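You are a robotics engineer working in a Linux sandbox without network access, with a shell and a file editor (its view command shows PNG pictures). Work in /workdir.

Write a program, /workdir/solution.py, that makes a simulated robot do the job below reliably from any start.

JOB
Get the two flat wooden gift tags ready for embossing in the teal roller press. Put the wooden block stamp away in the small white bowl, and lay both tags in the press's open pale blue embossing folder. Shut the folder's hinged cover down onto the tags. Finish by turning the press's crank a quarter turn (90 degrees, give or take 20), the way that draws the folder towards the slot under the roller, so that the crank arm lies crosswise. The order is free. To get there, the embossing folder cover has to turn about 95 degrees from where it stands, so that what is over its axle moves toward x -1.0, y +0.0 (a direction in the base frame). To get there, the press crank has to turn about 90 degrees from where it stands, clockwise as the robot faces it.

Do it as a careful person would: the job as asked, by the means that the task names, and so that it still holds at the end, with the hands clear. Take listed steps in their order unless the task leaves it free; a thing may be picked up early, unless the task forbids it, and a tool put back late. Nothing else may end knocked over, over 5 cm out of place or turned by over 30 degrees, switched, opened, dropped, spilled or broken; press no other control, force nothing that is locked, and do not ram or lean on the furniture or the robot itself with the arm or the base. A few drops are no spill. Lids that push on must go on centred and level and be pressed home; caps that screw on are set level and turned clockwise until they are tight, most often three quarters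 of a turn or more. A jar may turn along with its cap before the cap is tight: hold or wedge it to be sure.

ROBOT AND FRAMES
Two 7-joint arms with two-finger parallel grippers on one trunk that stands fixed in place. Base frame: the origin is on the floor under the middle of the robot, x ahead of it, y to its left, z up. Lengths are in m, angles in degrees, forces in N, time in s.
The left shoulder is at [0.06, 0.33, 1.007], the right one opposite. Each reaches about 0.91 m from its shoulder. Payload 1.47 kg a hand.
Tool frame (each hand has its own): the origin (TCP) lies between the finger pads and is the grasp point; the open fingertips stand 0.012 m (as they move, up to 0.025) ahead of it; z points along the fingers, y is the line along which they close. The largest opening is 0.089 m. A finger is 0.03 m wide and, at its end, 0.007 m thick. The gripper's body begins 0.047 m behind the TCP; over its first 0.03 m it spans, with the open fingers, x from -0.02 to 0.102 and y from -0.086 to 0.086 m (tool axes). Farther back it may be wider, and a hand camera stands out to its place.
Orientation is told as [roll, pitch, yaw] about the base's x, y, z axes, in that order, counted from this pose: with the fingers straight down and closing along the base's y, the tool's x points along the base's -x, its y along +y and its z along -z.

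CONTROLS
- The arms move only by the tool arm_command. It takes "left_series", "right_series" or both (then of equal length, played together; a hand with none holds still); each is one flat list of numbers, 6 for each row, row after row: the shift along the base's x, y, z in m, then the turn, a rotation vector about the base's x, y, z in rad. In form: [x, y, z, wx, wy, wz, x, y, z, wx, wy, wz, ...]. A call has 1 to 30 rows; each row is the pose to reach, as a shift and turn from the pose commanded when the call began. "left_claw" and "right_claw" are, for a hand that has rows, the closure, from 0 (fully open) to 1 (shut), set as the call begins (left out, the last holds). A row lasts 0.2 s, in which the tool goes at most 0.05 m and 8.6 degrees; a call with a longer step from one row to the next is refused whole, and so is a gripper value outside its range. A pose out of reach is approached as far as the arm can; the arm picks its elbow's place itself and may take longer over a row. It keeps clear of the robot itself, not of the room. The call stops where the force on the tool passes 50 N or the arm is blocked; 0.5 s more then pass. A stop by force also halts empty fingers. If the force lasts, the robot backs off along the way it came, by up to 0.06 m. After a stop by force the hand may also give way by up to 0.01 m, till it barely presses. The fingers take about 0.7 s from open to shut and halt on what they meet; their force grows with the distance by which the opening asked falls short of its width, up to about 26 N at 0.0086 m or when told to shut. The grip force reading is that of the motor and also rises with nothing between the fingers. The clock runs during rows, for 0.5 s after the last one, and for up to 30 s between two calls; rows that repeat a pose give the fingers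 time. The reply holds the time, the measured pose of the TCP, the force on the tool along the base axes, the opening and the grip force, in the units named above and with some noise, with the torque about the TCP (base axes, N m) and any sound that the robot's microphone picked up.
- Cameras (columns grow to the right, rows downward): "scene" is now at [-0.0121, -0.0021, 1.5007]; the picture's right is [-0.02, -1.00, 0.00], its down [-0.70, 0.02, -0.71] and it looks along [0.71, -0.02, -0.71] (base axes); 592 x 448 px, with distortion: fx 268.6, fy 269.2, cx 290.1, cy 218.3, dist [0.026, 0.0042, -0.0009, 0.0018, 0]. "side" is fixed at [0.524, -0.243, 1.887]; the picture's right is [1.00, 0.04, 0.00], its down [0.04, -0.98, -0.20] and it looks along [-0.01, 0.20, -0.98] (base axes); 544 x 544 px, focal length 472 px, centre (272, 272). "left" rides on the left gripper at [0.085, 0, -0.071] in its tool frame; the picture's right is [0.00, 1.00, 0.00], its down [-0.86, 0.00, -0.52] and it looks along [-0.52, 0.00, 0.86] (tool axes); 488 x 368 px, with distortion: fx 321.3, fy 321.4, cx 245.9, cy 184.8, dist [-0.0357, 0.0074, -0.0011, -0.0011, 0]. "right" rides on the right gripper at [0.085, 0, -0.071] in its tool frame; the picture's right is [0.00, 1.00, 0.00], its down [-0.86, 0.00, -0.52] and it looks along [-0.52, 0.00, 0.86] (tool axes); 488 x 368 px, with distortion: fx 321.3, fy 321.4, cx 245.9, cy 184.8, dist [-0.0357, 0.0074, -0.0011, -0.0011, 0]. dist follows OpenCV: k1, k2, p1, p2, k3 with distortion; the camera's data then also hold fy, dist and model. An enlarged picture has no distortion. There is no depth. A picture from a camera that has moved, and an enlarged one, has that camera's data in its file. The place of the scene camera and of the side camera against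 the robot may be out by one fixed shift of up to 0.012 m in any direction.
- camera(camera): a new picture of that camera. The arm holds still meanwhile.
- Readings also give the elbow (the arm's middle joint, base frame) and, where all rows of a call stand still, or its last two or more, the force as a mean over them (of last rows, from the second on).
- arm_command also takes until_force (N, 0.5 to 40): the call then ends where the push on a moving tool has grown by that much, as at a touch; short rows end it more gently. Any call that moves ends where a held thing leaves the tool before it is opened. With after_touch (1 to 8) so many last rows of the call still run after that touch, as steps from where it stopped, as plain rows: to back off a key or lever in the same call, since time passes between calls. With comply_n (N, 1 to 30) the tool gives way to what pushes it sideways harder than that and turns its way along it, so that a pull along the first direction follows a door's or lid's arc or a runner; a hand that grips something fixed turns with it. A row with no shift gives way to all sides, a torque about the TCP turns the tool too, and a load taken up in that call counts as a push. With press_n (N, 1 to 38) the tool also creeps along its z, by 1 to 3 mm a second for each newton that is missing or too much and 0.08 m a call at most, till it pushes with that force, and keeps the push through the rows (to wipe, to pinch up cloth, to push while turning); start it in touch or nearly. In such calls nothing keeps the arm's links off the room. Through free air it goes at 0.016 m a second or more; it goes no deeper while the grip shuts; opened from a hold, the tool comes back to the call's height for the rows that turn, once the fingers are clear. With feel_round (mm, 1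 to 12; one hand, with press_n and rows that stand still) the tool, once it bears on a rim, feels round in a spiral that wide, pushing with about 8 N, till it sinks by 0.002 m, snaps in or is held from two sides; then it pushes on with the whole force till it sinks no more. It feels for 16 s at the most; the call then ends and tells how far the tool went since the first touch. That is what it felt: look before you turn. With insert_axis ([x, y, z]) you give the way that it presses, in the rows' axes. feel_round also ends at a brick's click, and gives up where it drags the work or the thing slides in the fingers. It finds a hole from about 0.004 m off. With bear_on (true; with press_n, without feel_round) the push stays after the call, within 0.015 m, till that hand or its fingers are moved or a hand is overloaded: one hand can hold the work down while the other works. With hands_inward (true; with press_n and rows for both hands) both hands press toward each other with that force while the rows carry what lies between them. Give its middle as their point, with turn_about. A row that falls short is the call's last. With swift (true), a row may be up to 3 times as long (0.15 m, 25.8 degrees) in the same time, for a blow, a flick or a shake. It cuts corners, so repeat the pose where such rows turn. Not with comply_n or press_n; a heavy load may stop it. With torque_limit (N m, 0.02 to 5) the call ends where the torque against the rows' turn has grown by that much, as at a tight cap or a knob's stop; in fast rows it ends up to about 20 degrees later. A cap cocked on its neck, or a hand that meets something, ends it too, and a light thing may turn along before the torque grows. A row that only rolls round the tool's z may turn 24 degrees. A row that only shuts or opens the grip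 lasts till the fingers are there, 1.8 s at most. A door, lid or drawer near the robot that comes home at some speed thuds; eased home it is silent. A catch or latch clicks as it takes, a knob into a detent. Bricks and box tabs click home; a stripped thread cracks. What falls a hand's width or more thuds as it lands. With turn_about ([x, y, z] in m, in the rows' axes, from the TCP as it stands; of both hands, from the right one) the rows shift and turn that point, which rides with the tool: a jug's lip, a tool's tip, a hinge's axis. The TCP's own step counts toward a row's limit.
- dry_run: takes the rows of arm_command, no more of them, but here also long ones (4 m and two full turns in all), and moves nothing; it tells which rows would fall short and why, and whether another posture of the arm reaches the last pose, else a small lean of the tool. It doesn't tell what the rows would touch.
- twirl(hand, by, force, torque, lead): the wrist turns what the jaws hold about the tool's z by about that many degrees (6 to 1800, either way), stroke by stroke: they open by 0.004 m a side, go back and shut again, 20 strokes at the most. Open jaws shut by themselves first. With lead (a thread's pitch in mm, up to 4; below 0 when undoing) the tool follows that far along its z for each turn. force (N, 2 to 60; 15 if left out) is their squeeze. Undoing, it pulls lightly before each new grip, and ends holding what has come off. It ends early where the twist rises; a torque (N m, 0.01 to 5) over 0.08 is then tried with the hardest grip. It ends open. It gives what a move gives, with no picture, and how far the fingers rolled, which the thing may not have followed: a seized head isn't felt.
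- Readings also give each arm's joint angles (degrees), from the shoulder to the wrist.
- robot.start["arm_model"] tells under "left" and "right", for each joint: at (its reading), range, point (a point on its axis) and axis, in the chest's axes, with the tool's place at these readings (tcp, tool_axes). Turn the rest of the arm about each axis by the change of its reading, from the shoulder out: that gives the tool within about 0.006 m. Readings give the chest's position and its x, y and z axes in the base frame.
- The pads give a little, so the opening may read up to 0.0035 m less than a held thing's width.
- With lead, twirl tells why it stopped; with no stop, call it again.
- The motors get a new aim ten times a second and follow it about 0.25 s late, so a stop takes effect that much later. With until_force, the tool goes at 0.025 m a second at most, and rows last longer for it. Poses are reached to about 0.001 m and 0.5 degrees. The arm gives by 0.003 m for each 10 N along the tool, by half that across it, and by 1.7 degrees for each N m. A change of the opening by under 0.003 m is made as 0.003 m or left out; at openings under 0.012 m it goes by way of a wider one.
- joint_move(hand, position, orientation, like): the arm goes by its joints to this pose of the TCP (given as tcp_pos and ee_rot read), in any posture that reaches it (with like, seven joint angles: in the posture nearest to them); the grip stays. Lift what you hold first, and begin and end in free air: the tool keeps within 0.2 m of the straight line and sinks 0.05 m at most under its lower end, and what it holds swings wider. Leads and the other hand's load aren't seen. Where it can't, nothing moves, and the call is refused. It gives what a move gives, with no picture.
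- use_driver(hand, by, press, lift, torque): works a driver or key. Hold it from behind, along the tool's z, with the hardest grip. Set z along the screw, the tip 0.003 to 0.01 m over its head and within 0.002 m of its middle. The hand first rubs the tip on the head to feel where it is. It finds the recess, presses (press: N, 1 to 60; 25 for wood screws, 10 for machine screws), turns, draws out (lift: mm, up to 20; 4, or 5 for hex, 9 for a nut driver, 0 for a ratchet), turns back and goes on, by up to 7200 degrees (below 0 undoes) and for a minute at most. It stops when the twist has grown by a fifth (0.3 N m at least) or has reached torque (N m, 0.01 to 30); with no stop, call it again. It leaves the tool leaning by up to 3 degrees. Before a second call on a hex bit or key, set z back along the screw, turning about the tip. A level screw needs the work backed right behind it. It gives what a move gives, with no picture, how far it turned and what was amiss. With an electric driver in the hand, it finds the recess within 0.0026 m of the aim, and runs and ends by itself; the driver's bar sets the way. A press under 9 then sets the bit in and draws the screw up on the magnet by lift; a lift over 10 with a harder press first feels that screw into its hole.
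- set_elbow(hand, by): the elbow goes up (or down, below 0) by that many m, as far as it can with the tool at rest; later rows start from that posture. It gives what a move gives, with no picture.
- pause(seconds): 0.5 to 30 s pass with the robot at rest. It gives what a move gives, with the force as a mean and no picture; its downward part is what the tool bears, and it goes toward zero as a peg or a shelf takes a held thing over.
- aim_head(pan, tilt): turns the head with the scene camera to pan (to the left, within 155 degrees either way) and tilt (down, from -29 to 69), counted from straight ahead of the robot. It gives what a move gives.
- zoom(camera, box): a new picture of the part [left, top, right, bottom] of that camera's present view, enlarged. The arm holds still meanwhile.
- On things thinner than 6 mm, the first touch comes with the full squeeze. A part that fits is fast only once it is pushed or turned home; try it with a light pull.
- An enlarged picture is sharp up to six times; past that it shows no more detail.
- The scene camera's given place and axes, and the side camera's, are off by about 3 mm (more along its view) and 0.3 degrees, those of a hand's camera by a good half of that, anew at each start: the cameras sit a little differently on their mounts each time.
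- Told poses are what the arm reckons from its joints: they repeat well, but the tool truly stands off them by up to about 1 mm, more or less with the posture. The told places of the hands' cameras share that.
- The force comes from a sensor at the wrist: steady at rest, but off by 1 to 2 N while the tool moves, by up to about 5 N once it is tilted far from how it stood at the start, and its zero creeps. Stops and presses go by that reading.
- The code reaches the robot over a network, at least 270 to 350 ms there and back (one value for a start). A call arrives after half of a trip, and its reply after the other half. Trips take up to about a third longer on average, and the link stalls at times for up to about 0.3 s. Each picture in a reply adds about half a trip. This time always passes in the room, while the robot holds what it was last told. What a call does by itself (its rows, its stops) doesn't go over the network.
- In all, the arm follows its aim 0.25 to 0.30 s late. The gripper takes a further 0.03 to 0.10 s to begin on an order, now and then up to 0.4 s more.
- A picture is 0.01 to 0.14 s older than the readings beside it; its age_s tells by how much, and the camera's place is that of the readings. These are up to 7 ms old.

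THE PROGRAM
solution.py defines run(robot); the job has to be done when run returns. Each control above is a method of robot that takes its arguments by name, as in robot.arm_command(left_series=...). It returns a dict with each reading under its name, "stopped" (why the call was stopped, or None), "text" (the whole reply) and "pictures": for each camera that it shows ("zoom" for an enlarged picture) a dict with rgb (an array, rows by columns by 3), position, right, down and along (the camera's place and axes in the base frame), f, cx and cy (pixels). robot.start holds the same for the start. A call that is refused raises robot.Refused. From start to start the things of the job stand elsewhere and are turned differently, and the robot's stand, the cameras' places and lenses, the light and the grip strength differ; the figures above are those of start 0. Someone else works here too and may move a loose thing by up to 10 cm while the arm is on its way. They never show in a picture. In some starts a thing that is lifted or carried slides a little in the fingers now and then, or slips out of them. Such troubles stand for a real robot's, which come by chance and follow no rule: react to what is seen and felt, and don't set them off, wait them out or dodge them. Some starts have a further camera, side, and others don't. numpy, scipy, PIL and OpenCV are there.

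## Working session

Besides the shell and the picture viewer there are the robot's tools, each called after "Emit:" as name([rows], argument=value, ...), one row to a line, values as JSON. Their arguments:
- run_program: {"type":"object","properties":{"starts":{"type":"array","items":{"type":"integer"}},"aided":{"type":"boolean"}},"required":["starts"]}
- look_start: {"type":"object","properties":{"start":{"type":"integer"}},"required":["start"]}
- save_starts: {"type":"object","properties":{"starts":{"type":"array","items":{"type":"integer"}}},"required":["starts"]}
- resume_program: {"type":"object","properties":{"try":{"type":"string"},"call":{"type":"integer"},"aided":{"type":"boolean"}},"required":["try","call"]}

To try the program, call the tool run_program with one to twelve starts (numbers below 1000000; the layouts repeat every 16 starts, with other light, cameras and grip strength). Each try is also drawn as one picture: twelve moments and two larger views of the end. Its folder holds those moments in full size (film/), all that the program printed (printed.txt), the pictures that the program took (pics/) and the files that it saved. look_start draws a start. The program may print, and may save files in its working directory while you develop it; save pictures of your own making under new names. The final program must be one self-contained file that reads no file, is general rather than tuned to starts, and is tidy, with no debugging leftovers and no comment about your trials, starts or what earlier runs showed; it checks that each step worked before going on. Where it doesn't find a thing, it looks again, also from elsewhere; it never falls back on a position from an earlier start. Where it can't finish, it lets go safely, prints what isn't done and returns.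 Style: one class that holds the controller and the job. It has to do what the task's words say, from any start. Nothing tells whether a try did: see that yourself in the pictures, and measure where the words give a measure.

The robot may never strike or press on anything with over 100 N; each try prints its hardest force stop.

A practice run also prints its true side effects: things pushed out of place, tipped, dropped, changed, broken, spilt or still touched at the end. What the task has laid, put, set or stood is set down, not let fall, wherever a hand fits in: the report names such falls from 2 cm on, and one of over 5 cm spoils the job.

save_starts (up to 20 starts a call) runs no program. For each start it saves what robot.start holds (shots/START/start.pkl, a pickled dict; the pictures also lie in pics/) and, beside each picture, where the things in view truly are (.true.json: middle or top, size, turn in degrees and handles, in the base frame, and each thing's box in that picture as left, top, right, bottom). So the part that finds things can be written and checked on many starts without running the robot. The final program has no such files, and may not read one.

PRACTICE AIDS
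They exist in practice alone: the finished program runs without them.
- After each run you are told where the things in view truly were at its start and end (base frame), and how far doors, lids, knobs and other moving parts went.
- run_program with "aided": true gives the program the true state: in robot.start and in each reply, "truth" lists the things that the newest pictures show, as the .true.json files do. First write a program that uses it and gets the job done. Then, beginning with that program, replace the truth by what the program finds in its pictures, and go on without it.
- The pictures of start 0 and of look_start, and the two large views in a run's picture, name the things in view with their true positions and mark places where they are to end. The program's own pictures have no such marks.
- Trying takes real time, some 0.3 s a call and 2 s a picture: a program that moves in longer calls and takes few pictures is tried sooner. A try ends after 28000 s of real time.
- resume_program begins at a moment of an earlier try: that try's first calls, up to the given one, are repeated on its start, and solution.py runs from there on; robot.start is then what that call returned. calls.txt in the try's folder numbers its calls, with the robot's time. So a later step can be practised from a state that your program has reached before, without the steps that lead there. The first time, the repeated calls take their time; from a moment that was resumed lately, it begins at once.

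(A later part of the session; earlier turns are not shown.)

```bash
cd /workdir; cat dev/p3_vision.py
```

```text
    # ---------------------------------------------------------------- geometry

    @staticmethod
    def turn(roll=0.0, pitch=0.0, yaw=0.0):
        return Rotation.from_euler("xyz", [roll, pitch, yaw], degrees=True).as_matrix()

    def axes(self, pose):
        """The tool's axes at a pose, as columns."""
        return self.turn(*pose[3:]) @ self.DOWN

    @staticmethod
    def box(xs, ys, zs):
        return np.array(list(product(xs, ys, zs)), float)

    def from_press(self, points, press=None):
        press = self.press if press is None else press
        return np.asarray(points, float) @ self.turn(yaw=press[3]).T + press[:3]

    def to_press(self, points):
        return (np.asarray(points, float) - self.press[:3]) @ self.turn(yaw=self.press[3])

    def body(self, kind, size):
        """Corners of a tag or of the stamp about its middle."""
        half = np.asarray(size) / 2
        if kind == "tag":
            return np.array([[x, y, z] for x, y in self.TAG_OUTLINE for z in (-half[2], half[2])])
        return self.box(*zip(-half, half))

    def corners(self, thing):
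        return self.body(thing.kind, thing.size) @ self.turn(yaw=thing.yaw).T + thing.at

    def press_pose(self, pose):
        """A pose that is told in the press's frame, in the base frame."""
        return np.r_[self.from_press(pose[:3]), pose[3], pose[4], pose[5] + self.press[3]]

    # ---------------------------------------------------------------- pictures

    def make_view(self, camera, picture):
        """Undistorts a picture and marks wood and teal in it: +1 is, -1 is not, 0 is hidden."""
        lens = np.array([[picture["f"], 0, picture["cx"]],
                         [0, picture.get("fy", picture["f"]), picture["cy"]], [0, 0, 1.0]])
        rgb = cv2.undistort(np.ascontiguousarray(picture["rgb"]), lens,
                            np.array(picture.get("dist", np.zeros(5)), float))
        soft = cv2.GaussianBlur(rgb.astype(np.float32), (0, 0), 0.8)
        logs, light = np.log(soft + 8), soft.mean(2)
        bright = np.percentile(light, 90)
        if camera not in self.colour_cast:
            chroma = logs - logs[..., 1:2]
            white = (light > 0.7 * bright) & (light < 250) & (np.abs(chroma).max(2) < 0.2)
            self.colour_cast[camera] = np.median(chroma[white], 0) if white.any() else np.zeros(3)
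        red, green, blue = np.moveaxis(logs - self.colour_cast[camera], 2, 0)
        black = (light < 0.3 * bright) & (red - blue < 0.25) & (green - red < 0.2)
        _, blobs = cv2.connectedComponents(black.astype(np.uint8))
        fingers = black & np.isin(blobs, blobs[[0, -1]])
        seen = 1.0 - cv2.dilate(fingers.astype(np.uint8), np.ones((3, 3), np.uint8))
        wood = np.minimum((red - blue - 0.18) / 0.15, (0.75 - red + blue) / 0.08)
        rotation = np.array([picture["right"], picture["down"], picture["along"]], float)
        return SimpleNamespace(
            eye=np.array(picture["position"], float), matrix=lens @ rotation, f=lens[0, 0],
            seen=seen.astype(np.float32), shade=green.astype(np.float32),
            wood=(np.clip(wood, -1, 1) * seen).astype(np.float32),
            teal=(np.clip((green - red - 0.28) / 0.07, -1, 1) * seen).astype(np.float32))

    @staticmethod
    def project(view, points):
        rays = (np.asarray(points, float) - view.eye) @ view.matrix.T
        return rays[..., :2] / np.maximum(rays[..., 2:], 0.005)

    @staticmethod
    def unproject(view, pixel, height):
        ray = np.linalg.solve(view.matrix, [pixel[0], pixel[1], 1.0])
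        return view.eye + ray * (height - view.eye[2]) / min(ray[2], -0.05)

    @staticmethod
    def sample(image, pixels):
        return map_coordinates(image, [pixels[..., 1], pixels[..., 0]], order=1, cval=0.0)

    def plan_view(self, view, images, height, cell):
        """Redraws images as seen from above on a level plane; also gives each cell's place."""
        rows, columns = view.seen.shape
        frame = np.array([self.unproject(view, pixel, height)[:2]
                          for pixel in product((0, columns), (0, rows))])
        low = np.maximum(frame.min(0), view.eye[:2] - 0.5)
        high = np.maximum(np.minimum(frame.max(0), view.eye[:2] + 0.5), low + 0.15)
        places = np.stack(np.meshgrid(np.arange(low[0], high[0], cell),
                                      np.arange(low[1], high[1], cell), [height]), -1)[:, :, 0]
        pixels = self.project(view, places).astype(np.float32)
        return places, [cv2.remap(image, pixels, None, cv2.INTER_LINEAR) for image in images]

    @staticmethod
    def peaks(score, floor, spacing, count):
        score, found = score.copy(), []
        while len(found) < count and score.max() > floor:
            row, column = np.unravel_index(score.argmax(), score.shape)
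            found.append((row, column))
            cv2.circle(score, (int(column), int(row)), int(spacing), float(floor), -1)
        return found

    @staticmethod
    def climb(score, start, steps, rounds=250):
        """Maximises score near start; steps give the scale of each variable."""
        start, steps = np.asarray(start, float), np.asarray(steps, float)
        simplex = np.vstack([np.zeros(len(start)), np.eye(len(start))])
        best = minimize(lambda u: -score(start + u * steps), simplex[0], method="Nelder-Mead",
                        options=dict(initial_simplex=simplex, xatol=0.03, fatol=1e9, maxfev=rounds))
        return start + best.x * steps, -best.fun

    # ---------------------------------------------------------------- seeing the press

    def press_parts(self, cover, crank):
        """Convex parts from back to front as (is teal, corners), in the press's frame."""
        feed = np.array([0, self.FEED_PER_DEGREE * crank, 0])
        ring = [(np.cos(a), np.sin(a)) for a in np.linspace(0, 2 * np.pi, 10, endpoint=False)]
        profile = [(0.046, 0.006), (0.035, 0.102), (0.029, 0.111), (0.024, 0.1155)]

        def plate(side):
            return np.array([[side * x, hand * y, z] for x in (0.079, 0.093)
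                             for hand in (-1, 1) for y, z in profile])

        def rod(xs, height, radius):
            points = np.array([[x, radius * c, height + radius * s] for x in xs for c, s in ring])
            return points @ self.turn(roll=crank).T + [0, 0, self.CRANK_AXIS[2]]

        def leaf(spans, half_width, half_depth):
            points = self.box([-s for s in spans], (-half_width, half_width),
                              (-half_depth, half_depth))
            return points @ self.turn(pitch=cover).T + self.HINGE + feed

        arm = (-0.116, -0.108)
        return [(True, plate(1)),
                (False, self.box((-0.079, 0.079), (-0.205, 0.205), (0, 0.04))),
                (False, leaf((0, self.COVER_LENGTH), 0.083, 0.001)),
                (True, leaf((0.127, 0.133), 0.018, 0.0015)),
                (False, rod((-0.079, 0.079), 0, 0.02)),
                (True, self.box((-0.079, 0.079), (-0.019, 0.019), (0.101, 0.111))),
                (True, plate(-1)),
                (False, rod((-0.108, -0.095), 0, 0.015)),
                (False, np.vstack([rod(arm, 0, 0.012), rod(arm, self.CRANK_RADIUS, 0.009)])),
                (True, rod((-0.165, -0.12), self.CRANK_RADIUS, 0.0105))]

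    def teal_match(self, view, parts, press):
        """Teal pixels less other pixels under the drawn model, and the drawn area."""
        drawn = np.zeros(view.teal.shape, np.uint8)
        rotation = self.turn(yaw=press[3])
        for teal, points in parts:
            pixels = np.clip(self.project(view, points @ rotation.T + press[:3]), -2000, 2000)
            cv2.fillConvexPoly(drawn, cv2.convexHull(np.round(pixels * 16).astype(np.int32)),
                               255 * teal, cv2.LINE_AA, 4)
        x, y, w, h = cv2.boundingRect(drawn)
        drawn = drawn[y:y + h, x:x + w]
        return float((view.teal[y:y + h, x:x + w] * drawn).sum()) / 255, float(drawn.sum()) / 255

    def fit_press(self, views, guess, free_height=False):
        """Refines the press's [x, y, z, yaw]; also gives the share of the model that matches."""
        parts = self.press_parts(self.cover, self.crank)
        free = [0, 1, 2, 3] if free_height else [0, 1, 3]
        press = np.array(guess, float)

        def match(values):
            press[free] = values
            return sum(self.teal_match(view, parts, press)[0] for view in views)

        for step in (0.008, 0.002):
            press[free], best = self.climb(match, press[free], np.array([1, 1, 1, 400])[free] * step)
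        return press, best / (1 + sum(self.teal_match(view, parts, press)[1] for view in views))

    def spot_press(self, view):
        """Looks for the press anywhere in a view; gives guesses, each with its quality."""
        _, _, stats, middles = cv2.connectedComponentsWithStats((view.teal > 0).astype(np.uint8))
        parts = self.press_parts(self.cover, self.crank)
        for blob in 1 + np.argsort(-stats[1:, cv2.CC_STAT_AREA])[:2]:
            x, y, _ = self.unproject(view, middles[blob], self.DESK_HEIGHT + 0.09)
            guesses = [np.array([x + dx, y + dy, self.DESK_HEIGHT, yaw]) for dx, dy, yaw in
                       product((-0.02, 0.01, 0.04, 0.07), (-0.02, 0, 0.02), range(-40, 41, 10))]
            yield self.fit_press([view], max(guesses, key=lambda g: self.teal_match(view, parts, g)[0]))

    def read_angle(self, view, part):
        """The cover's or the crank's angle that fits the view best, or None if it is hidden."""
        angles = np.arange(0, 100, 1.0) if part == "cover" else np.arange(-20, 200, 1.0)
        states = [(a, self.crank) if part == "cover" else (self.cover, a) for a in angles]
        scores = np.array([self.teal_match(view, self.press_parts(*state), self.press)[0]
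                           for state in states])
        return angles[scores.argmax()] if scores.max() - np.median(scores) > 40 else None

    # ---------------------------------------------------------------- seeing loose things

    def rim_samples(self, view, corners):
        """Pixels just inside and just outside the outline of a convex body."""
        hull = cv2.convexHull(self.project(view, corners).astype(np.float32))[:, 0].astype(float)
        sides = np.roll(hull, -1, 0) - hull
        lengths = np.linalg.norm(sides, axis=1) + 1e-9
        ends = np.cumsum(lengths)
        along = (np.arange(72) + 0.5) / 72 * ends[-1]
        side = np.searchsorted(ends, along)
        way = sides[side] / lengths[side, None]
        points = hull[side] + way * (along - ends[side] + lengths[side])[:, None]
        scale = view.f / np.linalg.norm(corners.mean(0) - view.eye)
        offsets = (np.array([0.0004, 0.0015, 0.0035]) * scale + 0.5)[:, None, None]
        outward = way[:, ::-1] * [1, -1]
        return points - offsets * outward, points + offsets * outward

    def contrast(self, view, corners):
        inside, outside = self.rim_samples(view, corners)
        return (self.sample(view.wood, inside).mean() - self.sample(view.wood, outside).mean()) / 2

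    def match_quality(self, view, corners):
        """The share of an outline that parts wood from something else; hidden parts count half."""
        inside, outside = (pixels[1] for pixels in self.rim_samples(view, corners))
        hidden = self.sample(view.seen, inside) * self.sample(view.seen, outside) < 0.5
        middle = inside.mean(0)
        filled = self.sample(view.wood, np.array([middle + (inside - middle) * share
                                                  for share in (0.2, 0.5, 0.8)]))
        if hidden.mean() > 0.55 or (filled < -0.5).mean() > 0.2 or (filled > 0).mean() < 0.35:
            return 0.0
        wood_in, wood_out = self.sample(view.wood, inside), self.sample(view.wood, outside)
        brighter = self.sample(view.shade, inside) - self.sample(view.shade, outside)
        edge = (wood_in > -0.3) & ((wood_in - wood_out > 0.8) | ((wood_out > 0) & (brighter > 0.15)))
        return float(np.where(hidden, 0.5, edge).mean())

    def fit_resting(self, view, kind, size, place, yaw, floor):
        """Fits a thing that lies level, its middle within a few millimetres of place's height."""
        body = self.body(kind, size)
        sight = (place - view.eye) / (place - view.eye)[2]

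        def middle(v):
            return np.array([v[0], v[1], place[2]]) + sight * np.clip(v[3], -0.004, 0.004)

        def corners(v):
            return body @ self.turn(yaw=v[2]).T + middle(v)

        def match(v):
            return self.contrast(view, corners(v)) - 1500 * v[3] ** 2

        values = [place[0], place[1], yaw, 0]
        for step in (0.003, 0.001):
            values, score = self.climb(match, values, [step, step, 1500 * step, 0.001], 120)
        return SimpleNamespace(kind=kind, size=np.array(size), at=np.r_[middle(values)[:2], place[2]],
                               yaw=values[2], floor=floor, downhill=None, score=score,
                               quality=self.match_quality(view, corners(values)))

    def fit_leaning(self, view, place, downhill):
        """Fits a tag that has one edge on the table and the other up against something."""
        body, axis = self.body("tag", self.TAG), np.cross([0, 0, 1], downhill)

        def corners(v):
            tilt = Rotation.from_rotvec(axis * np.radians(np.clip(v[3], 15, 75)))
            points = tilt.apply(body @ self.turn(yaw=v[2]).T)
            return points + [v[0], v[1], self.press[2] - points[:, 2].min()]

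        def match(v):
            return self.contrast(view, corners(v))

        values = max(([place[0], place[1], yaw, tilt]
                      for yaw, tilt in product(range(0, 360, 15), (25, 40, 55))), key=match)
        for step in (0.004, 0.0015):
            values, score = self.climb(match, values, [step, step, 1500 * step, 2000 * step], 120)
        return SimpleNamespace(kind="tag", size=self.TAG, at=corners(values).mean(0), yaw=values[2],
                               floor=self.press[2], downhill=downhill, score=score - 0.05,
                               quality=self.match_quality(view, corners(values)))

    def wood_patches(self, view, outline, height, count):
        """Places and headings at which a flat outline covers wood and is ringed by none."""
        cell, radius = 0.003, 22
        places, (wood,) = self.plan_view(view, [view.wood], height, cell)
        yaws, scores = np.arange(0, 180, 10), []
        for yaw in yaws:
            shape = np.zeros((2 * radius + 1,) * 2, np.uint8)
            points = outline @ self.turn(yaw=yaw)[:2, :2].T / cell + radius
            cv2.fillConvexPoly(shape, cv2.convexHull(np.round(points * 16).astype(np.int32)),
                               1, shift=4)
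            ring = cv2.dilate(shape, np.ones((5, 5), np.uint8)) - shape
            kernel = (0.6 * shape / shape.sum() - 0.4 * ring / ring.sum()).astype(np.float32)
            scores.append(cv2.filter2D(wood, -1, kernel, borderType=cv2.BORDER_CONSTANT))
        scores = np.array(scores)
        return [(places[row, column], yaws[scores[:, row, column].argmax()])
                for row, column in self.peaks(scores.max(0), 0.4, 8, count)]

    def support(self, place):
        """Height of the press's bed or of the table at a place."""
        x, y, _ = self.to_press(place)
        on_press = abs(x) < 0.079 and abs(y) < 0.205
        return self.press[2] + (self.FOLDER[2] if on_press else 0.0)

    def sight_things(self, view):
        """Fits tags and stamps to the patches of wood on the table and on the press."""
        stamp_outline = self.box((-0.027, 0.027), (-0.017, 0.017), [0])[:, :2]
        for level in (self.press[2], self.press[2] + self.FOLDER[2]):
            for place, yaw in self.wood_patches(view, self.TAG_OUTLINE, level + self.TAG[2] / 2, 4):
                if abs(self.support(place) - level) < 0.01:
                    for heading in (yaw, yaw + 180):
                        yield self.fit_resting(view, "tag", self.TAG, place, heading, level)
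            for place, _ in self.wood_patches(view, stamp_outline, level + 0.017, 6):
                if abs(self.support(place) - level) < 0.01:
                    floor = level + self.BOWL_FLOOR * self.in_bowl(place)
                    for size, height in self.STAMP_RESTS:
                        body = self.body("stamp", size)
                        at = self.unproject(view, self.project(view, place), floor + height)
                        yaw = max(range(0, 180, 15), key=lambda a: self.contrast(
                            view, body @ self.turn(yaw=a).T + at))
                        yield self.fit_resting(view, "stamp", size, at, yaw, floor)
        ways = np.array([self.turn(yaw=yaw)[:, 0] for yaw in range(0, 360, 5)])
        for place, _ in self.wood_patches(view, stamp_outline, self.press[2] + 0.022, 6):
            walled = self.terrain(place + 0.045 * ways, 0) > self.press[2] + 0.03
            if 0.1 < walled.mean() < 0.5:
                uphill = walled @ ways
                yield self.fit_leaning(view, place, -uphill / np.linalg.norm(uphill))

    @staticmethod
    def sift(sightings):
        """The best sightings that make up one stamp and two tags, each in a place of its own."""
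        things, room = [], {"stamp": 1, "tag": 2}
        for new in sorted(sightings, key=lambda thing: -thing.quality - thing.score):
            if new.quality > 0.68 and room[new.kind] and all(
                    np.linalg.norm((new.at - thing.at)[:2]) > 0.035 for thing in things):
                room[new.kind] -= 1
                things.append(new)
        return things

    def see_bowl(self, view):
        """Finds the bowl's rim as a ring of edges that face one middle; gives that and a score."""
        cell, radius = 0.001, 54
        places, (shade, seen, wood, teal) = self.plan_view(
            view, [view.shade, view.seen, view.wood, view.teal],
            self.press[2] + self.BOWL_HEIGHT, cell)
        plain = cv2.erode(((seen > 0.99) & (wood < 0) & (teal < 0)).astype(np.uint8),
                          np.ones((7, 7), np.uint8)).astype(np.float32)
        down, across = np.gradient(cv2.GaussianBlur(shade, (0, 0), 1.0))
        slope = across + 1j * down
        facing = plain * slope ** 2 / (np.abs(slope) ** 2 + 0.008 ** 2)
        y, x = np.mgrid[-radius:radius + 1, -radius:radius + 1]
        ring = np.exp(-0.5 * ((np.hypot(x, y) * cell - self.BOWL_RADIUS + 0.001) / 0.0015) ** 2)
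        ring /= ring.sum()
        bearing = 2 * np.arctan2(y, x)

        def gather(image, kernel):
            return cv2.filter2D(image.astype(np.float32), -1, kernel.astype(np.float32),
                                borderType=cv2.BORDER_CONSTANT)

        score = ((gather(facing.real, ring * np.cos(bearing))
                  + gather(facing.imag, ring * np.sin(bearing)))
                 / np.maximum(gather(plain, ring), 0.6))
        score -= 0.3 * np.linalg.norm((places - view.eye)[..., :2], axis=2) ** 2
        score[(np.abs(self.to_press(places)[..., :2]) < [0.11, 0.235]).all(2)] = 0
        best = np.unravel_index(score.argmax(), score.shape)
        return places[best].copy(), score[best]

    def in_bowl(self, place):
        return self.bowl is not None and np.linalg.norm(place[:2] - self.bowl[:2]) < 0.03
```

```bash
cd /workdir; cat dev/p4_job.py
```

```text
    # ---------------------------------------------------------------- finding things

    def find_press(self):
        """Spots the press from afar, then measures it from two close views."""
        pictures = self.robot.start["pictures"]
        views = [self.make_view(camera, picture) for camera, picture in pictures.items()]
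        for pan in (0, -40, 40, 0):
            guesses = [guess for view in views for guess in self.spot_press(view)]
            for self.press, quality in sorted(guesses, key=lambda guess: -guess[1])[:3]:
                if quality > 0.4 and self.measure_press():
                    return
            self.call("aim_head", pan=pan, tilt=45)
            views = [self.look(camera) for camera in ("scene", "left", "right")]
        raise RuntimeError("the press is not to be seen")

    def measure_press(self):
        self.travel("right", self.REST)
        views = []
        for pose in self.WATCH_POSES:
            self.travel("left", self.within_reach("left", self.press_pose(pose)))
            views.append(self.look("left"))
            self.press, quality = self.fit_press(views, self.press, free_height=len(views) > 1)
        self.watch_bias = self.fit_press(views[1:], self.press)[0] - self.press
        return quality > 0.55

    def check_press(self):
        """Follows the press if it has been moved."""
        view = self.look("left")
        seen, quality = self.fit_press([view], self.press + self.watch_bias)
        shift = seen - self.watch_bias - self.press
        if quality < 0.4 or np.linalg.norm(shift[:2]) > 0.008 or abs(shift[3]) > 3:
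            self.press = max([(seen, quality), *self.spot_press(view)], key=lambda g: g[1])[0]
            if not self.measure_press():
                raise RuntimeError("the press has gone out of sight")

    def survey(self):
        """Looks at place after place until the bowl, the stamp and both tags are plainly seen."""
        sightings, bowl_score = [], 0.0
        for place in self.SEARCH_PLACES:
            distance = 0.27 if place[2] else 0.34
            self.travel("right", self.view_pose("right", self.from_press(place), distance))
            self.set_fingers("right", self.WIDE)
            view = self.look("right")
            bowl, score = self.see_bowl(view)
            if score > max(bowl_score, 0.58):
                self.bowl, bowl_score = bowl, score
            sightings += self.sight_things(view)
            self.things = self.sift(sightings)
            if bowl_score > 0.65 and sum(thing.quality > 0.87 for thing in self.things) == 3:
                break
        return bowl_score > 0 and len(self.things) == 3

    def find_again(self, thing):
        """Updates a thing from the hand's present view; gives how far it was off, or None."""
        view = self.look("right")
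        seen = self.fit_resting(view, thing.kind, thing.size, thing.at, thing.yaw, thing.floor)
        if seen.quality < 0.9:
            others = [other.at for other in self.things if other is not thing]
            rivals = [new for new in self.sift([seen, *self.sight_things(view)])
                      if new.kind == thing.kind and new.quality > 0.75
                      and all(np.linalg.norm(new.at - at) > 0.03 for at in others)]
            if not rivals:
                return None
            seen = rivals[0]
        turned = abs((seen.yaw - thing.yaw + 90) % 180 - 90)
        miss = np.linalg.norm(seen.at - thing.at) + 0.03 * np.radians(turned)
        vars(thing).update(vars(seen))
        return miss

    # ---------------------------------------------------------------- picking up

    def tip_pose(self, place, opening, lean, yaw):
        """The pose that has the fingertips about a place, their lowest corner level with it."""
        pose = np.r_[place, 0, lean, yaw]
        pose[:3] -= self.axes(pose)[:, 2] * self.tip_ahead(opening)
        return self.raised(pose, 0.015 * abs(np.sin(np.radians(lean))))

    def plan_grip(self, thing):
        """The plainest grip that is in reach and clear of everything else, or None."""
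        if thing.downhill is not None:
            return None
        is_tag = thing.kind == "tag"
        bearing, now = self.bearing("right", thing.at), self.pose("right")[5]
        options = []
        for quarter, lean, slide, (gap, margin) in product(
                range(0, 4, 1 + is_tag), range(-24, 25, 4),
                (0, -0.012, 0.012, -0.022, 0.022) if is_tag else (0, -0.008, 0.008),
                ((0.016, 0.006), (0.012, 0.004), (0.008, 0.002))):
            yaw = (thing.yaw + 90 * quarter - bearing + 22) % 360 + bearing - 382
            width = thing.size[1 - quarter % 2]
            cost = (abs(lean) * (0.25 if is_tag else 0.08) + abs(slide) * 90 - margin * 500
                    + width * 100 + (abs(yaw - now) + abs(yaw + 30)) / 150)
            if yaw > max(bearing - 320, -285) and abs(lean) <= (12 if is_tag else 24):
                options.append((cost, yaw, lean, slide, width, width + gap, margin))
        level = thing.floor if is_tag else thing.at[2] + thing.size[2] / 2 - 0.015
        for _, yaw, lean, slide, width, opening, margin in sorted(options):
            place = np.r_[thing.at[:2], level] + self.turn(yaw=yaw)[:, 0] * slide
            pose = self.tip_pose(place, opening, lean, yaw)
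            if (max(self.stretch("right", self.raised(pose, h)) for h in (0, 0.03)) < self.REACH
                    and self.headroom(pose, self.hand_points(opening), margin, thing) > -0.0005):
                return SimpleNamespace(pose=pose, opening=opening, width=width)
        return None

    def plan_drag(self, thing):
        """Fingertip poses that slide a thing to where it offers a grip, or None."""
        home, shape = thing.at, self.hand_points(0)
        top = home + [0, 0, thing.size[2] / 2]
        if thing.downhill is not None:
            shifts = [0.06 * thing.downhill]
        else:
            shifts = [length * self.turn(yaw=yaw)[:, 0]
                      for length in (0.03, 0.05, 0.08, 0.12) for yaw in range(0, 360, 30)]
            shifts = [shift for shift in shifts if self.slide_helps(thing, shift)]
        bearing = self.bearing("right", home)
        stances = sorted(product(bearing - np.arange(30, 300, 15), range(-30, 31, 5)),
                         key=lambda stance: abs(stance[1]) + abs(stance[0] - bearing) / 50)
        for shift, (yaw, lean) in product(shifts, stances):
            poses = [self.tip_pose(top + share * shift, 0, lean, yaw) for share in (0, 0.5, 1)]
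            if all(self.stretch("right", self.raised(pose, 0.02)) < self.REACH
                   and self.headroom(pose, shape, 0.003, thing) > -0.001 for pose in poses):
                return poses
        return None

    def slide_helps(self, thing, shift):
        """Whether a shift is free, keeps a thing on its support and leads to a grip with room."""
        home = thing.at
        try:
            for share in (0.3, 0.65, 1.0):
                thing.at = home + share * shift
                if (self.terrain(self.corners(thing), 0, thing).max() > thing.floor + 0.002
                        or self.support(thing.at + 0.3 * shift) < thing.floor - 0.01
                        or self.to_press(thing.at)[0] < min(-0.1, self.to_press(home)[0])):
                    return False
            grip = self.plan_grip(thing)
            return grip is not None and grip.opening > grip.width + 0.015
        finally:
            thing.at = home

    def drag(self, thing):
        """Slides a thing out of a tight spot under the shut fingers."""
        for _ in range(3):
            poses = self.plan_drag(thing)
            if poses is None:
                return
            self.travel("right", self.within_reach("right", self.raised(poses[0], 0.08)))
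            miss = self.find_again(thing)
            if miss is None:
                return
            if miss < 0.006:
                self.set_fingers("right", 0)
                self.travel("right", self.raised(poses[0], 0.02))
                self.move("right", self.raised(poses[0], -0.012), step=0.003, until_force=3)
                goal = self.pose("right") + poses[2] - poses[0]
                self.move("right", goal, step=0.004, press_n=4)
                self.move("right", self.raised(self.pose("right"), 0.025), step=0.01)
                return

    def approach(self, thing):
        """Closes in on a thing, looking at every stage; gives the grip, or None if there is none."""
        near, arrived = False, False
        for _ in range(7):
            grip = self.plan_grip(thing)
            if grip is None or arrived:
                return grip
            height = 0.012 + thing.size[2] if near else 0.08
            if abs(grip.opening - self.opening("right")) > 0.002:
                self.travel("right", self.within_reach("right", self.raised(grip.pose, 0.08)))
                self.set_fingers("right", grip.opening)
            self.travel("right", self.within_reach("right", self.raised(grip.pose, height)))
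            miss = self.find_again(thing)
            if miss is None:
                return None
            arrived, near = near and miss < 0.004, miss < 0.015
        return None

    def pick_up(self, thing):
        grip = self.approach(thing)
        if grip is None:
            if self.plan_grip(thing) is None:
                self.drag(thing)
            return False
        self.move("right", self.raised(grip.pose, 0.008 if thing.kind == "tag" else 0.018))
        if thing.kind == "tag":
            self.move("right", self.raised(grip.pose, -0.007), step=0.002, until_force=3)
            growth = self.tip_ahead(grip.width) - self.tip_ahead(grip.opening)
            self.move("right", self.raised(self.pose("right"), growth - 0.0003))
        else:
            self.move("right", grip.pose, step=0.005, until_force=4)
        self.set_fingers("right", 0)
        pose = self.pose("right")
        if abs(self.opening("right") - grip.width) > (0.004 if thing.kind == "tag" else 0.009):
            self.let_go(grip.opening)
            return False
        if thing.kind == "tag":
            felt = pose[2] - self.tip_pose([0, 0, thing.floor], grip.width, pose[4], 0)[2]
            self.press[2] += felt
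            thing.at[2] += felt
            thing.floor += felt
        shape = (self.corners(thing) - pose[:3]) @ self.axes(pose)
        shape[:, 1] -= (shape[:, 1].min() + shape[:, 1].max()) / 2
        self.things = [other for other in self.things if other is not thing]
        self.held = SimpleNamespace(kind=thing.kind, shape=shape, width=self.opening("right"),
                                    lean=pose[4], sole=thing.at[2] - thing.size[2] / 2 - thing.floor)
        return True

    def holding(self):
        if self.held and abs(self.opening("right") - self.held.width) > 0.012:
            self.held = None
        return self.held is not None

    def let_go(self, opening):
        self.set_fingers("right", opening)
        self.held = None
        self.move("right", self.raised(self.pose("right"), 0.03), step=0.01)

    # ---------------------------------------------------------------- carrying

    def skim(self, waypoints):
        """Poses along waypoints, each raised just enough for hand and load to pass.

        The stamp can sag in the fingers, so it gets more room, and it stays above the bowl's rim.
        """
        shape = np.vstack([self.hand_points(self.held.width),
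                           self.held.shape + [0, 0, self.held.sole]])
        poses = np.array([waypoints[0], *self.between(waypoints, 0.02, 7.4)])
        heights = [pose[2] - self.headroom(pose, shape, 0.012) for pose in poses]
        poses[:, 2] = maximum_filter1d(heights, 3) + 0.014
        if self.held.kind == "stamp":
            over_rim = self.load_pose([0, 0, self.press[2] + self.BOWL_HEIGHT], *poses[0, 3:])[2]
            poses[:, 2] = np.maximum(poses[:, 2] + 0.008, over_rim + 0.027)
        return poses

    def carry(self, goal):
        """Takes the load low over the table to above a pose, round the other things."""
        start = self.pose("right")
        ways = []
        for x, y in product((-0.1, -0.05, 0, 0.05), np.arange(-0.56, -0.26, 0.04)):
            place = self.from_press([x, y, 0])
            yaw = min(goal[5], self.bearing("right", place) - 22)
            via = np.r_[place[:2], start[2], 0, start[4], yaw]
            poses = self.skim([start, via, goal])
            steps = np.linalg.norm(np.diff(poses[:, :2], axis=0), axis=1)
            cost = steps.sum() + 0.01 * len(poses) + 3 * np.abs(np.diff(poses[:, 2])).sum()
            cost += 20 * max(0, max(self.stretch("right", p) for p in poses) - self.REACH)
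            for thing in self.things:
                apart = np.linalg.norm(poses[1:, :2] - thing.at[:2], axis=1)
                cost += 80 * steps @ np.clip(0.09 - apart, 0, None)
            ways.append((cost, poses))
        poses = min(ways, key=lambda way: way[0])[1]
        return (self.move("right", poses[0], step=0.006) and self.holding()
                and self.move("right", *poses[1:]) and self.holding())

    def check_load(self, view):
        """Measures how the load sits between the fingers now."""
        pose, shape = self.pose("right"), self.held.shape
        tip = np.array([0, 0, self.tip_ahead(self.held.width)])

        def slid(values):
            return (shape - tip) @ self.turn(pitch=values[2]).T + tip + [values[0], 0, values[1]]

        def placed(values):
            return slid(values) @ self.axes(pose).T + pose[:3]

        def match(values):
            return self.contrast(view, placed(values))

        values, score = max((self.climb(match, [0, sag, 0], [0.004, 0.003, 4]) for sag in (0, 0.01)),
                            key=lambda fit: fit[1])
        if score > match([0, 0, 0]) + 0.06 and self.match_quality(view, placed(values)) > 0.65:
            self.held.shape = slid(values)

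    def load_pose(self, place, roll, pitch, yaw):
        """The pose that sets the load down with its middle over a place."""
        pose = np.r_[0, 0, 0, roll, pitch, yaw]
        points = self.held.shape @ self.axes(pose).T
        middle = (points.min(0) + points.max(0)) / 2
        pose[:3] = place - [middle[0], middle[1], points[:, 2].min() - self.held.sole]
        return pose

    def set_down(self, pose, gap):
        """Lowers the load till it bears and opens by gap; False if it bore on something higher."""
        above = np.r_[pose[:2], self.pose("right")[2], pose[3:]]
        self.move("right", above, step=0.02)
        self.move("right", self.raised(pose, -0.008), step=0.003, until_force=2.5)
        if not self.holding():
            return False
        if self.pose("right")[2] > pose[2] + 0.022:
            self.move("right", above, step=0.01)
            return False
        self.let_go(self.held.width + gap)
        return True

    def put_aside(self):
        """Sets down whatever is still held on the nearest free patch of table."""
        if not self.holding():
            return
        pose = self.pose("right")
        places = self.from_press(self.box((-0.09, -0.03, 0.03), np.arange(-0.6, -0.28, 0.05), [0]))
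        crowding = self.terrain(places, 0.06) - self.press[2]
        place = places[np.argmin(crowding * 1000 + np.linalg.norm(places - pose[:3], axis=1))]
        goal = self.load_pose(place, 0, self.held.lean, min(pose[5], self.bearing("right", place) - 30))
        self.carry(goal)
        if self.holding() and not self.set_down(goal, 0.012) and self.holding():
            self.move("right", self.raised(self.pose("right"), -0.15), step=0.004, until_force=2.5)
            self.let_go(self.held.width + 0.012)

    # ---------------------------------------------------------------- the job

    def stow_stamp(self, stamp):
        """Sets the stamp in the bowl, unless it is held end to end: the fingers would wedge there."""
        if not self.pick_up(stamp) or self.held.width > 0.04:
            return
        for _ in range(3):
            yaw = min(self.pose("right")[5], self.bearing("right", self.bowl) - 30)
            short = self.turn(yaw=yaw)[:, 0] * 0.03
            if not self.carry(self.load_pose(self.bowl + short, 0, self.held.lean, yaw)):
                return
            view = self.look("right")
            self.check_load(view)
            bowl, score = self.see_bowl(view)
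            if score < 0.5:
                return
            moved, self.bowl = np.linalg.norm(bowl - self.bowl), bowl
            floor = np.r_[bowl[:2], self.press[2] + self.BOWL_FLOOR]
            if moved < 0.02 and self.set_down(self.load_pose(floor, 0, self.held.lean, yaw), 0.012):
                return
            if not self.holding():
                return

    def in_folder(self, tag):
        offsets = np.abs(self.to_press(self.corners(tag)) - self.FOLDER)
        return bool((offsets[:, :2] < self.FOLDER_HALF + 0.002).all())

    def free_slot(self):
        """The middle of a free half of the folder, in the press's frame, or None."""
        spans = [self.to_press(self.corners(thing))[:, 1] - self.FOLDER[1]
                 for thing in self.things if thing.floor > self.press[2] + 0.02]
        for y in (0.022, 0.026, -0.046, -0.049, -0.052):
            if all(span.min() > y + 0.041 or span.max() < y - 0.041 for span in spans):
                return self.FOLDER + [-0.006, y, 0]
        return None

    def plan_laying(self, slot):
        """The most nearly level way to lay the held tag in a slot."""
        shape = self.hand_points(self.held.width + 0.008)
        options = []
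        for roll, pitch in product((0, 3, 6, 9), range(-16, 5, 2)):
            pose = self.load_pose(self.from_press(slot), roll, pitch, self.press[3])
            stretch = max(self.stretch("right", self.raised(pose, h)) for h in (0, 0.03))
            cramped = sum(self.headroom(pose, shape, margin) < -0.004 for margin in (0.002, 0.007))
            options.append((roll + abs(pitch - self.held.lean) + 15 * cramped
                            + 3000 * max(0, stretch - self.REACH), pose))
        return min(options, key=lambda option: option[0])[1]

    def lay_tag(self, tag):
        if not self.pick_up(tag):
            return
        slot = self.free_slot()
        if slot is not None and self.carry(self.plan_laying(slot)):
            self.check_load(self.look("right"))
            self.set_down(self.plan_laying(slot), 0.008)

    def fill_folder(self):
        """Stows the stamp and lays the tags, one thing at a time, until a survey finds all done."""
        for _ in range(14):
            self.check_press()
            if not self.survey():
                continue
            stamp, *tags = sorted(self.things, key=lambda thing: thing.kind)
            loose = [tag for tag in tags if not self.in_folder(tag)]
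            if loose and self.free_slot() is None:
                loose = [tag for tag in tags if tag.floor > self.press[2] + 0.02]
            if not self.in_bowl(stamp.at):
                self.stow_stamp(stamp)
            elif loose:
                self.lay_tag(min(loose, key=lambda tag: (self.plan_grip(tag) is None,
                                                         -self.to_press(tag.at)[1])))
            else:
                return
            self.put_aside()
        raise RuntimeError("the stamp and the tags could not all be found and placed")

    def cover_pose(self, angle, back=0.0):
        """The pose that has the cover's free edge loosely between the fingertips."""
        roll = np.interp(angle, [10, 70, 95], [60, 35, 28])
        depth = np.interp(angle, [5, 30], [0.008, 0.014])
        edge = self.HINGE + self.turn(pitch=angle) @ [depth / 2 - self.COVER_LENGTH, -0.04, 0]
        pose = np.r_[edge, roll, 0, -90]
        ahead = depth / 2 * np.cos(np.radians(roll - 90 + angle)) - self.tip_ahead(0.026)
        pose[:3] += self.axes(pose)[:, 2] * (ahead - back)
        return self.press_pose(pose)

    def shut_cover(self):
        for _ in range(4):
            self.check_press()
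            angle = self.read_angle(self.look("left"), "cover")
            if angle is not None and angle < 12:
                self.cover = angle
                return
            if angle is not None and abs(angle - self.cover) > 7:
                self.cover = angle
            self.travel("right", self.cover_pose(self.cover, 0.06))
            self.set_fingers("right", 0.026)
            if self.move("right", self.cover_pose(self.cover), step=0.005, until_force=4):
                arc = [self.cover_pose(a) for a in np.linspace(self.cover, 6, 30)[1:]]
                self.move("right", *arc, until_force=6)
            pose = self.pose("right")
            away = np.r_[self.turn(yaw=self.press[3]) @ [-0.03, 0, 0.005], 0, 0, 0]
            self.move("right", pose + away, step=0.005)
            self.move("right", self.raised(pose + away, 0.14))
            self.reset_arm("right")
        raise RuntimeError("the cover does not stay shut")

    def crank_pose(self, angle, back=0.0):
        """The pose that has the crank's handle loosely between the fingers."""
        handle = self.CRANK_AXIS + self.turn(roll=angle) @ [0, 0, self.CRANK_RADIUS]
        pose = np.r_[handle, 0.7 * angle - 15, 0, 0]
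        pose[:3] -= self.axes(pose)[:, 2] * (0.005 + back)
        return self.press_pose(pose)

    def turn_crank(self):
        for _ in range(4):
            self.travel("left", self.within_reach("left", self.press_pose(self.WATCH_POSES[0])))
            angle = self.read_angle(self.look("left"), "crank")
            if angle is not None and abs(angle - self.crank) > 5:
                self.crank = angle
            if angle is not None and abs(angle - 90) < 12:
                return
            end = 96 if self.crank < 90 else 84
            self.travel("left", self.crank_pose(self.crank, 0.08))
            self.set_fingers("left", 0.05)
            if self.move("left", self.crank_pose(self.crank), step=0.01, until_force=5):
                self.set_fingers("left", 0.029)
                for self.crank in np.linspace(self.crank, end, 5)[1:]:
                    if not self.move("left", self.crank_pose(self.crank), step=0.004, until_force=25):
                        break
                self.set_fingers("left", 0.045)
            self.move("left", self.crank_pose(self.crank, 0.045), step=0.015)
        raise RuntimeError("the crank does not stand crosswise")

    def run(self):
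        steps = [("find the press", self.find_press),
                 ("put the stamp in the bowl and the tags in the folder", self.fill_folder),
                 ("shut the cover", self.shut_cover), ("turn the crank", self.turn_crank)]
        try:
            while steps:
                steps[0][1]()
                steps.pop(0)
            print("Done: stamp in the bowl, tags under the cover, crank crosswise.")
        except (RuntimeError, self.robot.Refused) as trouble:
            print(f"Stopped, as {trouble}. Not done:", "; ".join(name for name, _ in steps))
            self.put_aside()


def run(robot):
    TagEmbosser(robot).run()
```

```bash
cd /workdir; cat dev/hooks.py; echo ------; cat dev/scen.py; echo ------; cat dev/scen1.py; echo -----; cat dev/brief.py; echo ----; ls runs
```

```text
# ======== dev hooks ========
import pickle as _pk, time as _tm, traceback as _tb
_L=open('log.txt','w')
def _log(*a): print(*a,file=_L,flush=True)
def _f(x):
    if isinstance(x,SimpleNamespace):
        if hasattr(x,'matrix'): return 'view'
        if hasattr(x,'quality'): return '<%s %s y%.0f q%.2f h%.3f%s>'%(x.kind,np.round(x.at,4),x.yaw,x.quality,x.size[2],'' if x.downhill is None else ' LEAN%s'%x.downhill.round(1))
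        if hasattr(x,'shape'): return '<held c%s w%.4f>'%(np.round((x.shape.min(0)+x.shape.max(0))/2,4),x.width)
        return str({k:_f(v) for k,v in vars(x).items()})
    if isinstance(x,(list,tuple)): return '['+', '.join(_f(v) for v in x)+']'
    if isinstance(x,np.ndarray): return str(np.round(x,4).tolist())
    if isinstance(x,float): return '%.4f'%x
    return str(x)
np.set_printoptions(suppress=True,linewidth=200)
class Dev(TagEmbosser):
    n=0; k=0
    def call(self,control,**a):
        self.k+=1
        try: rep=super().call(control,**a)
        except self.robot.Refused as e:
            _log('  REFUSED',control,e); raise
        if control in('arm_command','joint_move'):
            h=a.get('hand') or ('left' if 'left_series' in a else 'right')
            extra=[l for l in rep['text'].split('\n') if ':' not in l[:45] or 'sound' in l or 'hear' in l or 'stopped' in l]
            extra=[l[:190] for l in extra if 'allow a turn' not in l and 'changed by as much' not in l]
            _log('    #%d %.1f %s n%d'%(self.k,rep['clock'],h[0],len(a.get(h+'_series',[]))//6),rep[h+'_tcp_pos'],rep[h+'_ee_rot'],'F',rep[h+'_ft_force'],'op',rep[h+'_opening'],'J',[int(j) for j in rep[h+'_joint angles']],'STOP' if rep['stopped'] else '',*extra)
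        if control=='camera':
            self.n+=1; c=a['camera']
            st={k:getattr(self,k) for k in ('press','bowl','things','held','cover','crank','colour_cast')}
            _pk.dump(dict(rep['pictures'][c],camera=c,truth=rep.get('truth'),st=st,pose=self.pose(c) if c!='scene' else None,opening=rep.get(c+'_opening')),open('v%02d.pkl'%self.n,'wb'))
            T=rep.get('truth') or []
            _log('  #%d pic'%self.k,self.n,c,*['%s%s y%s t%s'%(t['name'][:4],t['centre'],t['yaw'],t['tilt']) for t in T if t['name'][:4] in('wood','plyw','bead')],*['%s=%s'%(t['name'][-5:],t['now']) for t in T if t['name'][-5:] in('cover','crank')])
        return rep
def _wrap(name,show=()):
    def f(self,*a,**k):
        t=_tm.process_time(); r=getattr(TagEmbosser,name)(self,*a,**k)
        _log(name,_f(list(a)),'->',_f(r),*['%s=%s'%(s,_f(getattr(self,s))) for s in show],'cpu%.1f'%(_tm.process_time()-t))
        return r
    setattr(Dev,name,f)
for _n,_s in dict(measure_press=('press','watch_bias'),check_press=(),survey=('bowl','things'),find_again=(),approach=(),pick_up=('held',),carry=(),check_load=('held',),set_down=(),read_angle=(),free_slot=(),plan_laying=(),reset_arm=(),drag=(),plan_drag=(),put_aside=(),fill_folder=('press',)).items():
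    if hasattr(TagEmbosser,_n): _wrap(_n,_s)
def _sb(self,view):
    r=TagEmbosser.see_bowl(self,view)
    if r[1]>.4: _log('see_bowl',_f(r[0]),'%.2f'%r[1])
    return r
Dev.see_bowl=_sb
def run(robot):
    d=Dev(robot)
    try: d.run()
    except Exception: _log(_tb.format_exc()); print(_tb.format_exc()[-600:])
    print('clock',d.state['clock'],'pics',d.n,'calls',d.k)
------


# ======== dev scenarios: make trouble on purpose, then run the job ========
def _get(d,kind,i=0):
    for _ in range(3):
        d.survey()
        t=[t for t in d.things if t.kind==kind and (kind=='stamp' or t.floor<.78)]
        t=sorted(t,key=lambda t:-t.at[1])[min(i,len(t)-1)]
        if d.pick_up(t): return True
def _put(d,place,roll,pitch,yaw,drop=0):
    goal=d.load_pose(d.from_press(place),roll,pitch,yaw)
    d.carry(goal)
    if not d.holding(): return
    if drop: d.move('right',d.raised(goal,drop),step=.01); d.let_go(d.held.width+.008)
    else: d.set_down(goal,.006)
def run(robot):
    d=Dev(robot)
    try:
        d.find_press()
        SCEN(d)
        _log('=== scenario set up')
        d.run()
    except Exception: _log(_tb.format_exc()); print(_tb.format_exc()[-600:])
    print('clock',d.state['clock'],'pics',d.n,'calls',d.k)
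------
def SCEN(d):
    _get(d,'tag',0); _put(d,[0,-.214,.046],0,0,0,drop=.014)
    d.survey()
    t=[t for t in d.things if t.kind=='stamp'][0]
    d.plan_drag=lambda th:[d.tip_pose(th.at+[0,0,.0095]+np.array([.042,.05,0])*k,0,-20,0) for k in (0,.5,1)]
    d.drag(t); del d.plan_drag
-----
"""Short digest of dev logs: python3 dev/brief.py runs/008*"""
import sys,re
for d in sys.argv[1:]:
    L=open(d+'/log.txt').read().split('\n'); out=[]; n=0
    for l in L:
        if ' pic ' in l[:14]: n=l.split()[2]
        if 'left the tool' in l: out.append('SLIP@%s'%l.split()[0])
        elif 'stopped' in l and 'force on the tool changed' not in l: out.append('STOP(%s %s)'%(l.split()[0],l.split('stopped')[1][:70]))
        elif 'short' in l or 'REFUSED' in l or 'Traceback' in l or 'sound' in l or 'hear' in l: out.append('!'+l.split()[0]+l[-90:])
        m=re.match(r'(\w+) \[.*?\] -> (\S+)',l)
        if not m: continue
        k,r=m.groups()
        if k=='survey': out.append('S%s:%s%s'%(n,''.join(t[0]+q[1:] for t,q in re.findall(r'<(\w+) .*?q(\S+)',l)),'' if r=='True' else 'FAIL'))
        if k=='find_again' and (r=='None' or float(r)>.005): out.append('fa%s=%s'%(n,r))
        if k=='pick_up': out.append('pick%s%s'%(l[10].upper(),'' if r=='True' else 'FAIL'))
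        if k in('carry','set_down') and r!='True': out.append(k+'FAIL')
        if k=='read_angle': out.append(l.split()[2][:2]+r[:4])
        if k in('drag','reset_arm','slide'): out.append(k[:5])
    print(d[5:],' '.join(out))
----
002_start0
003_start0
004_start0
005_start0
006_start1
006_start11
006_start12
006_start2
006_start3
006_start4
006_start8
006_start9
007_start0
007_start3
008_start0
008_start1
008_start11
008_start12
008_start2
008_start8
009_start12
```

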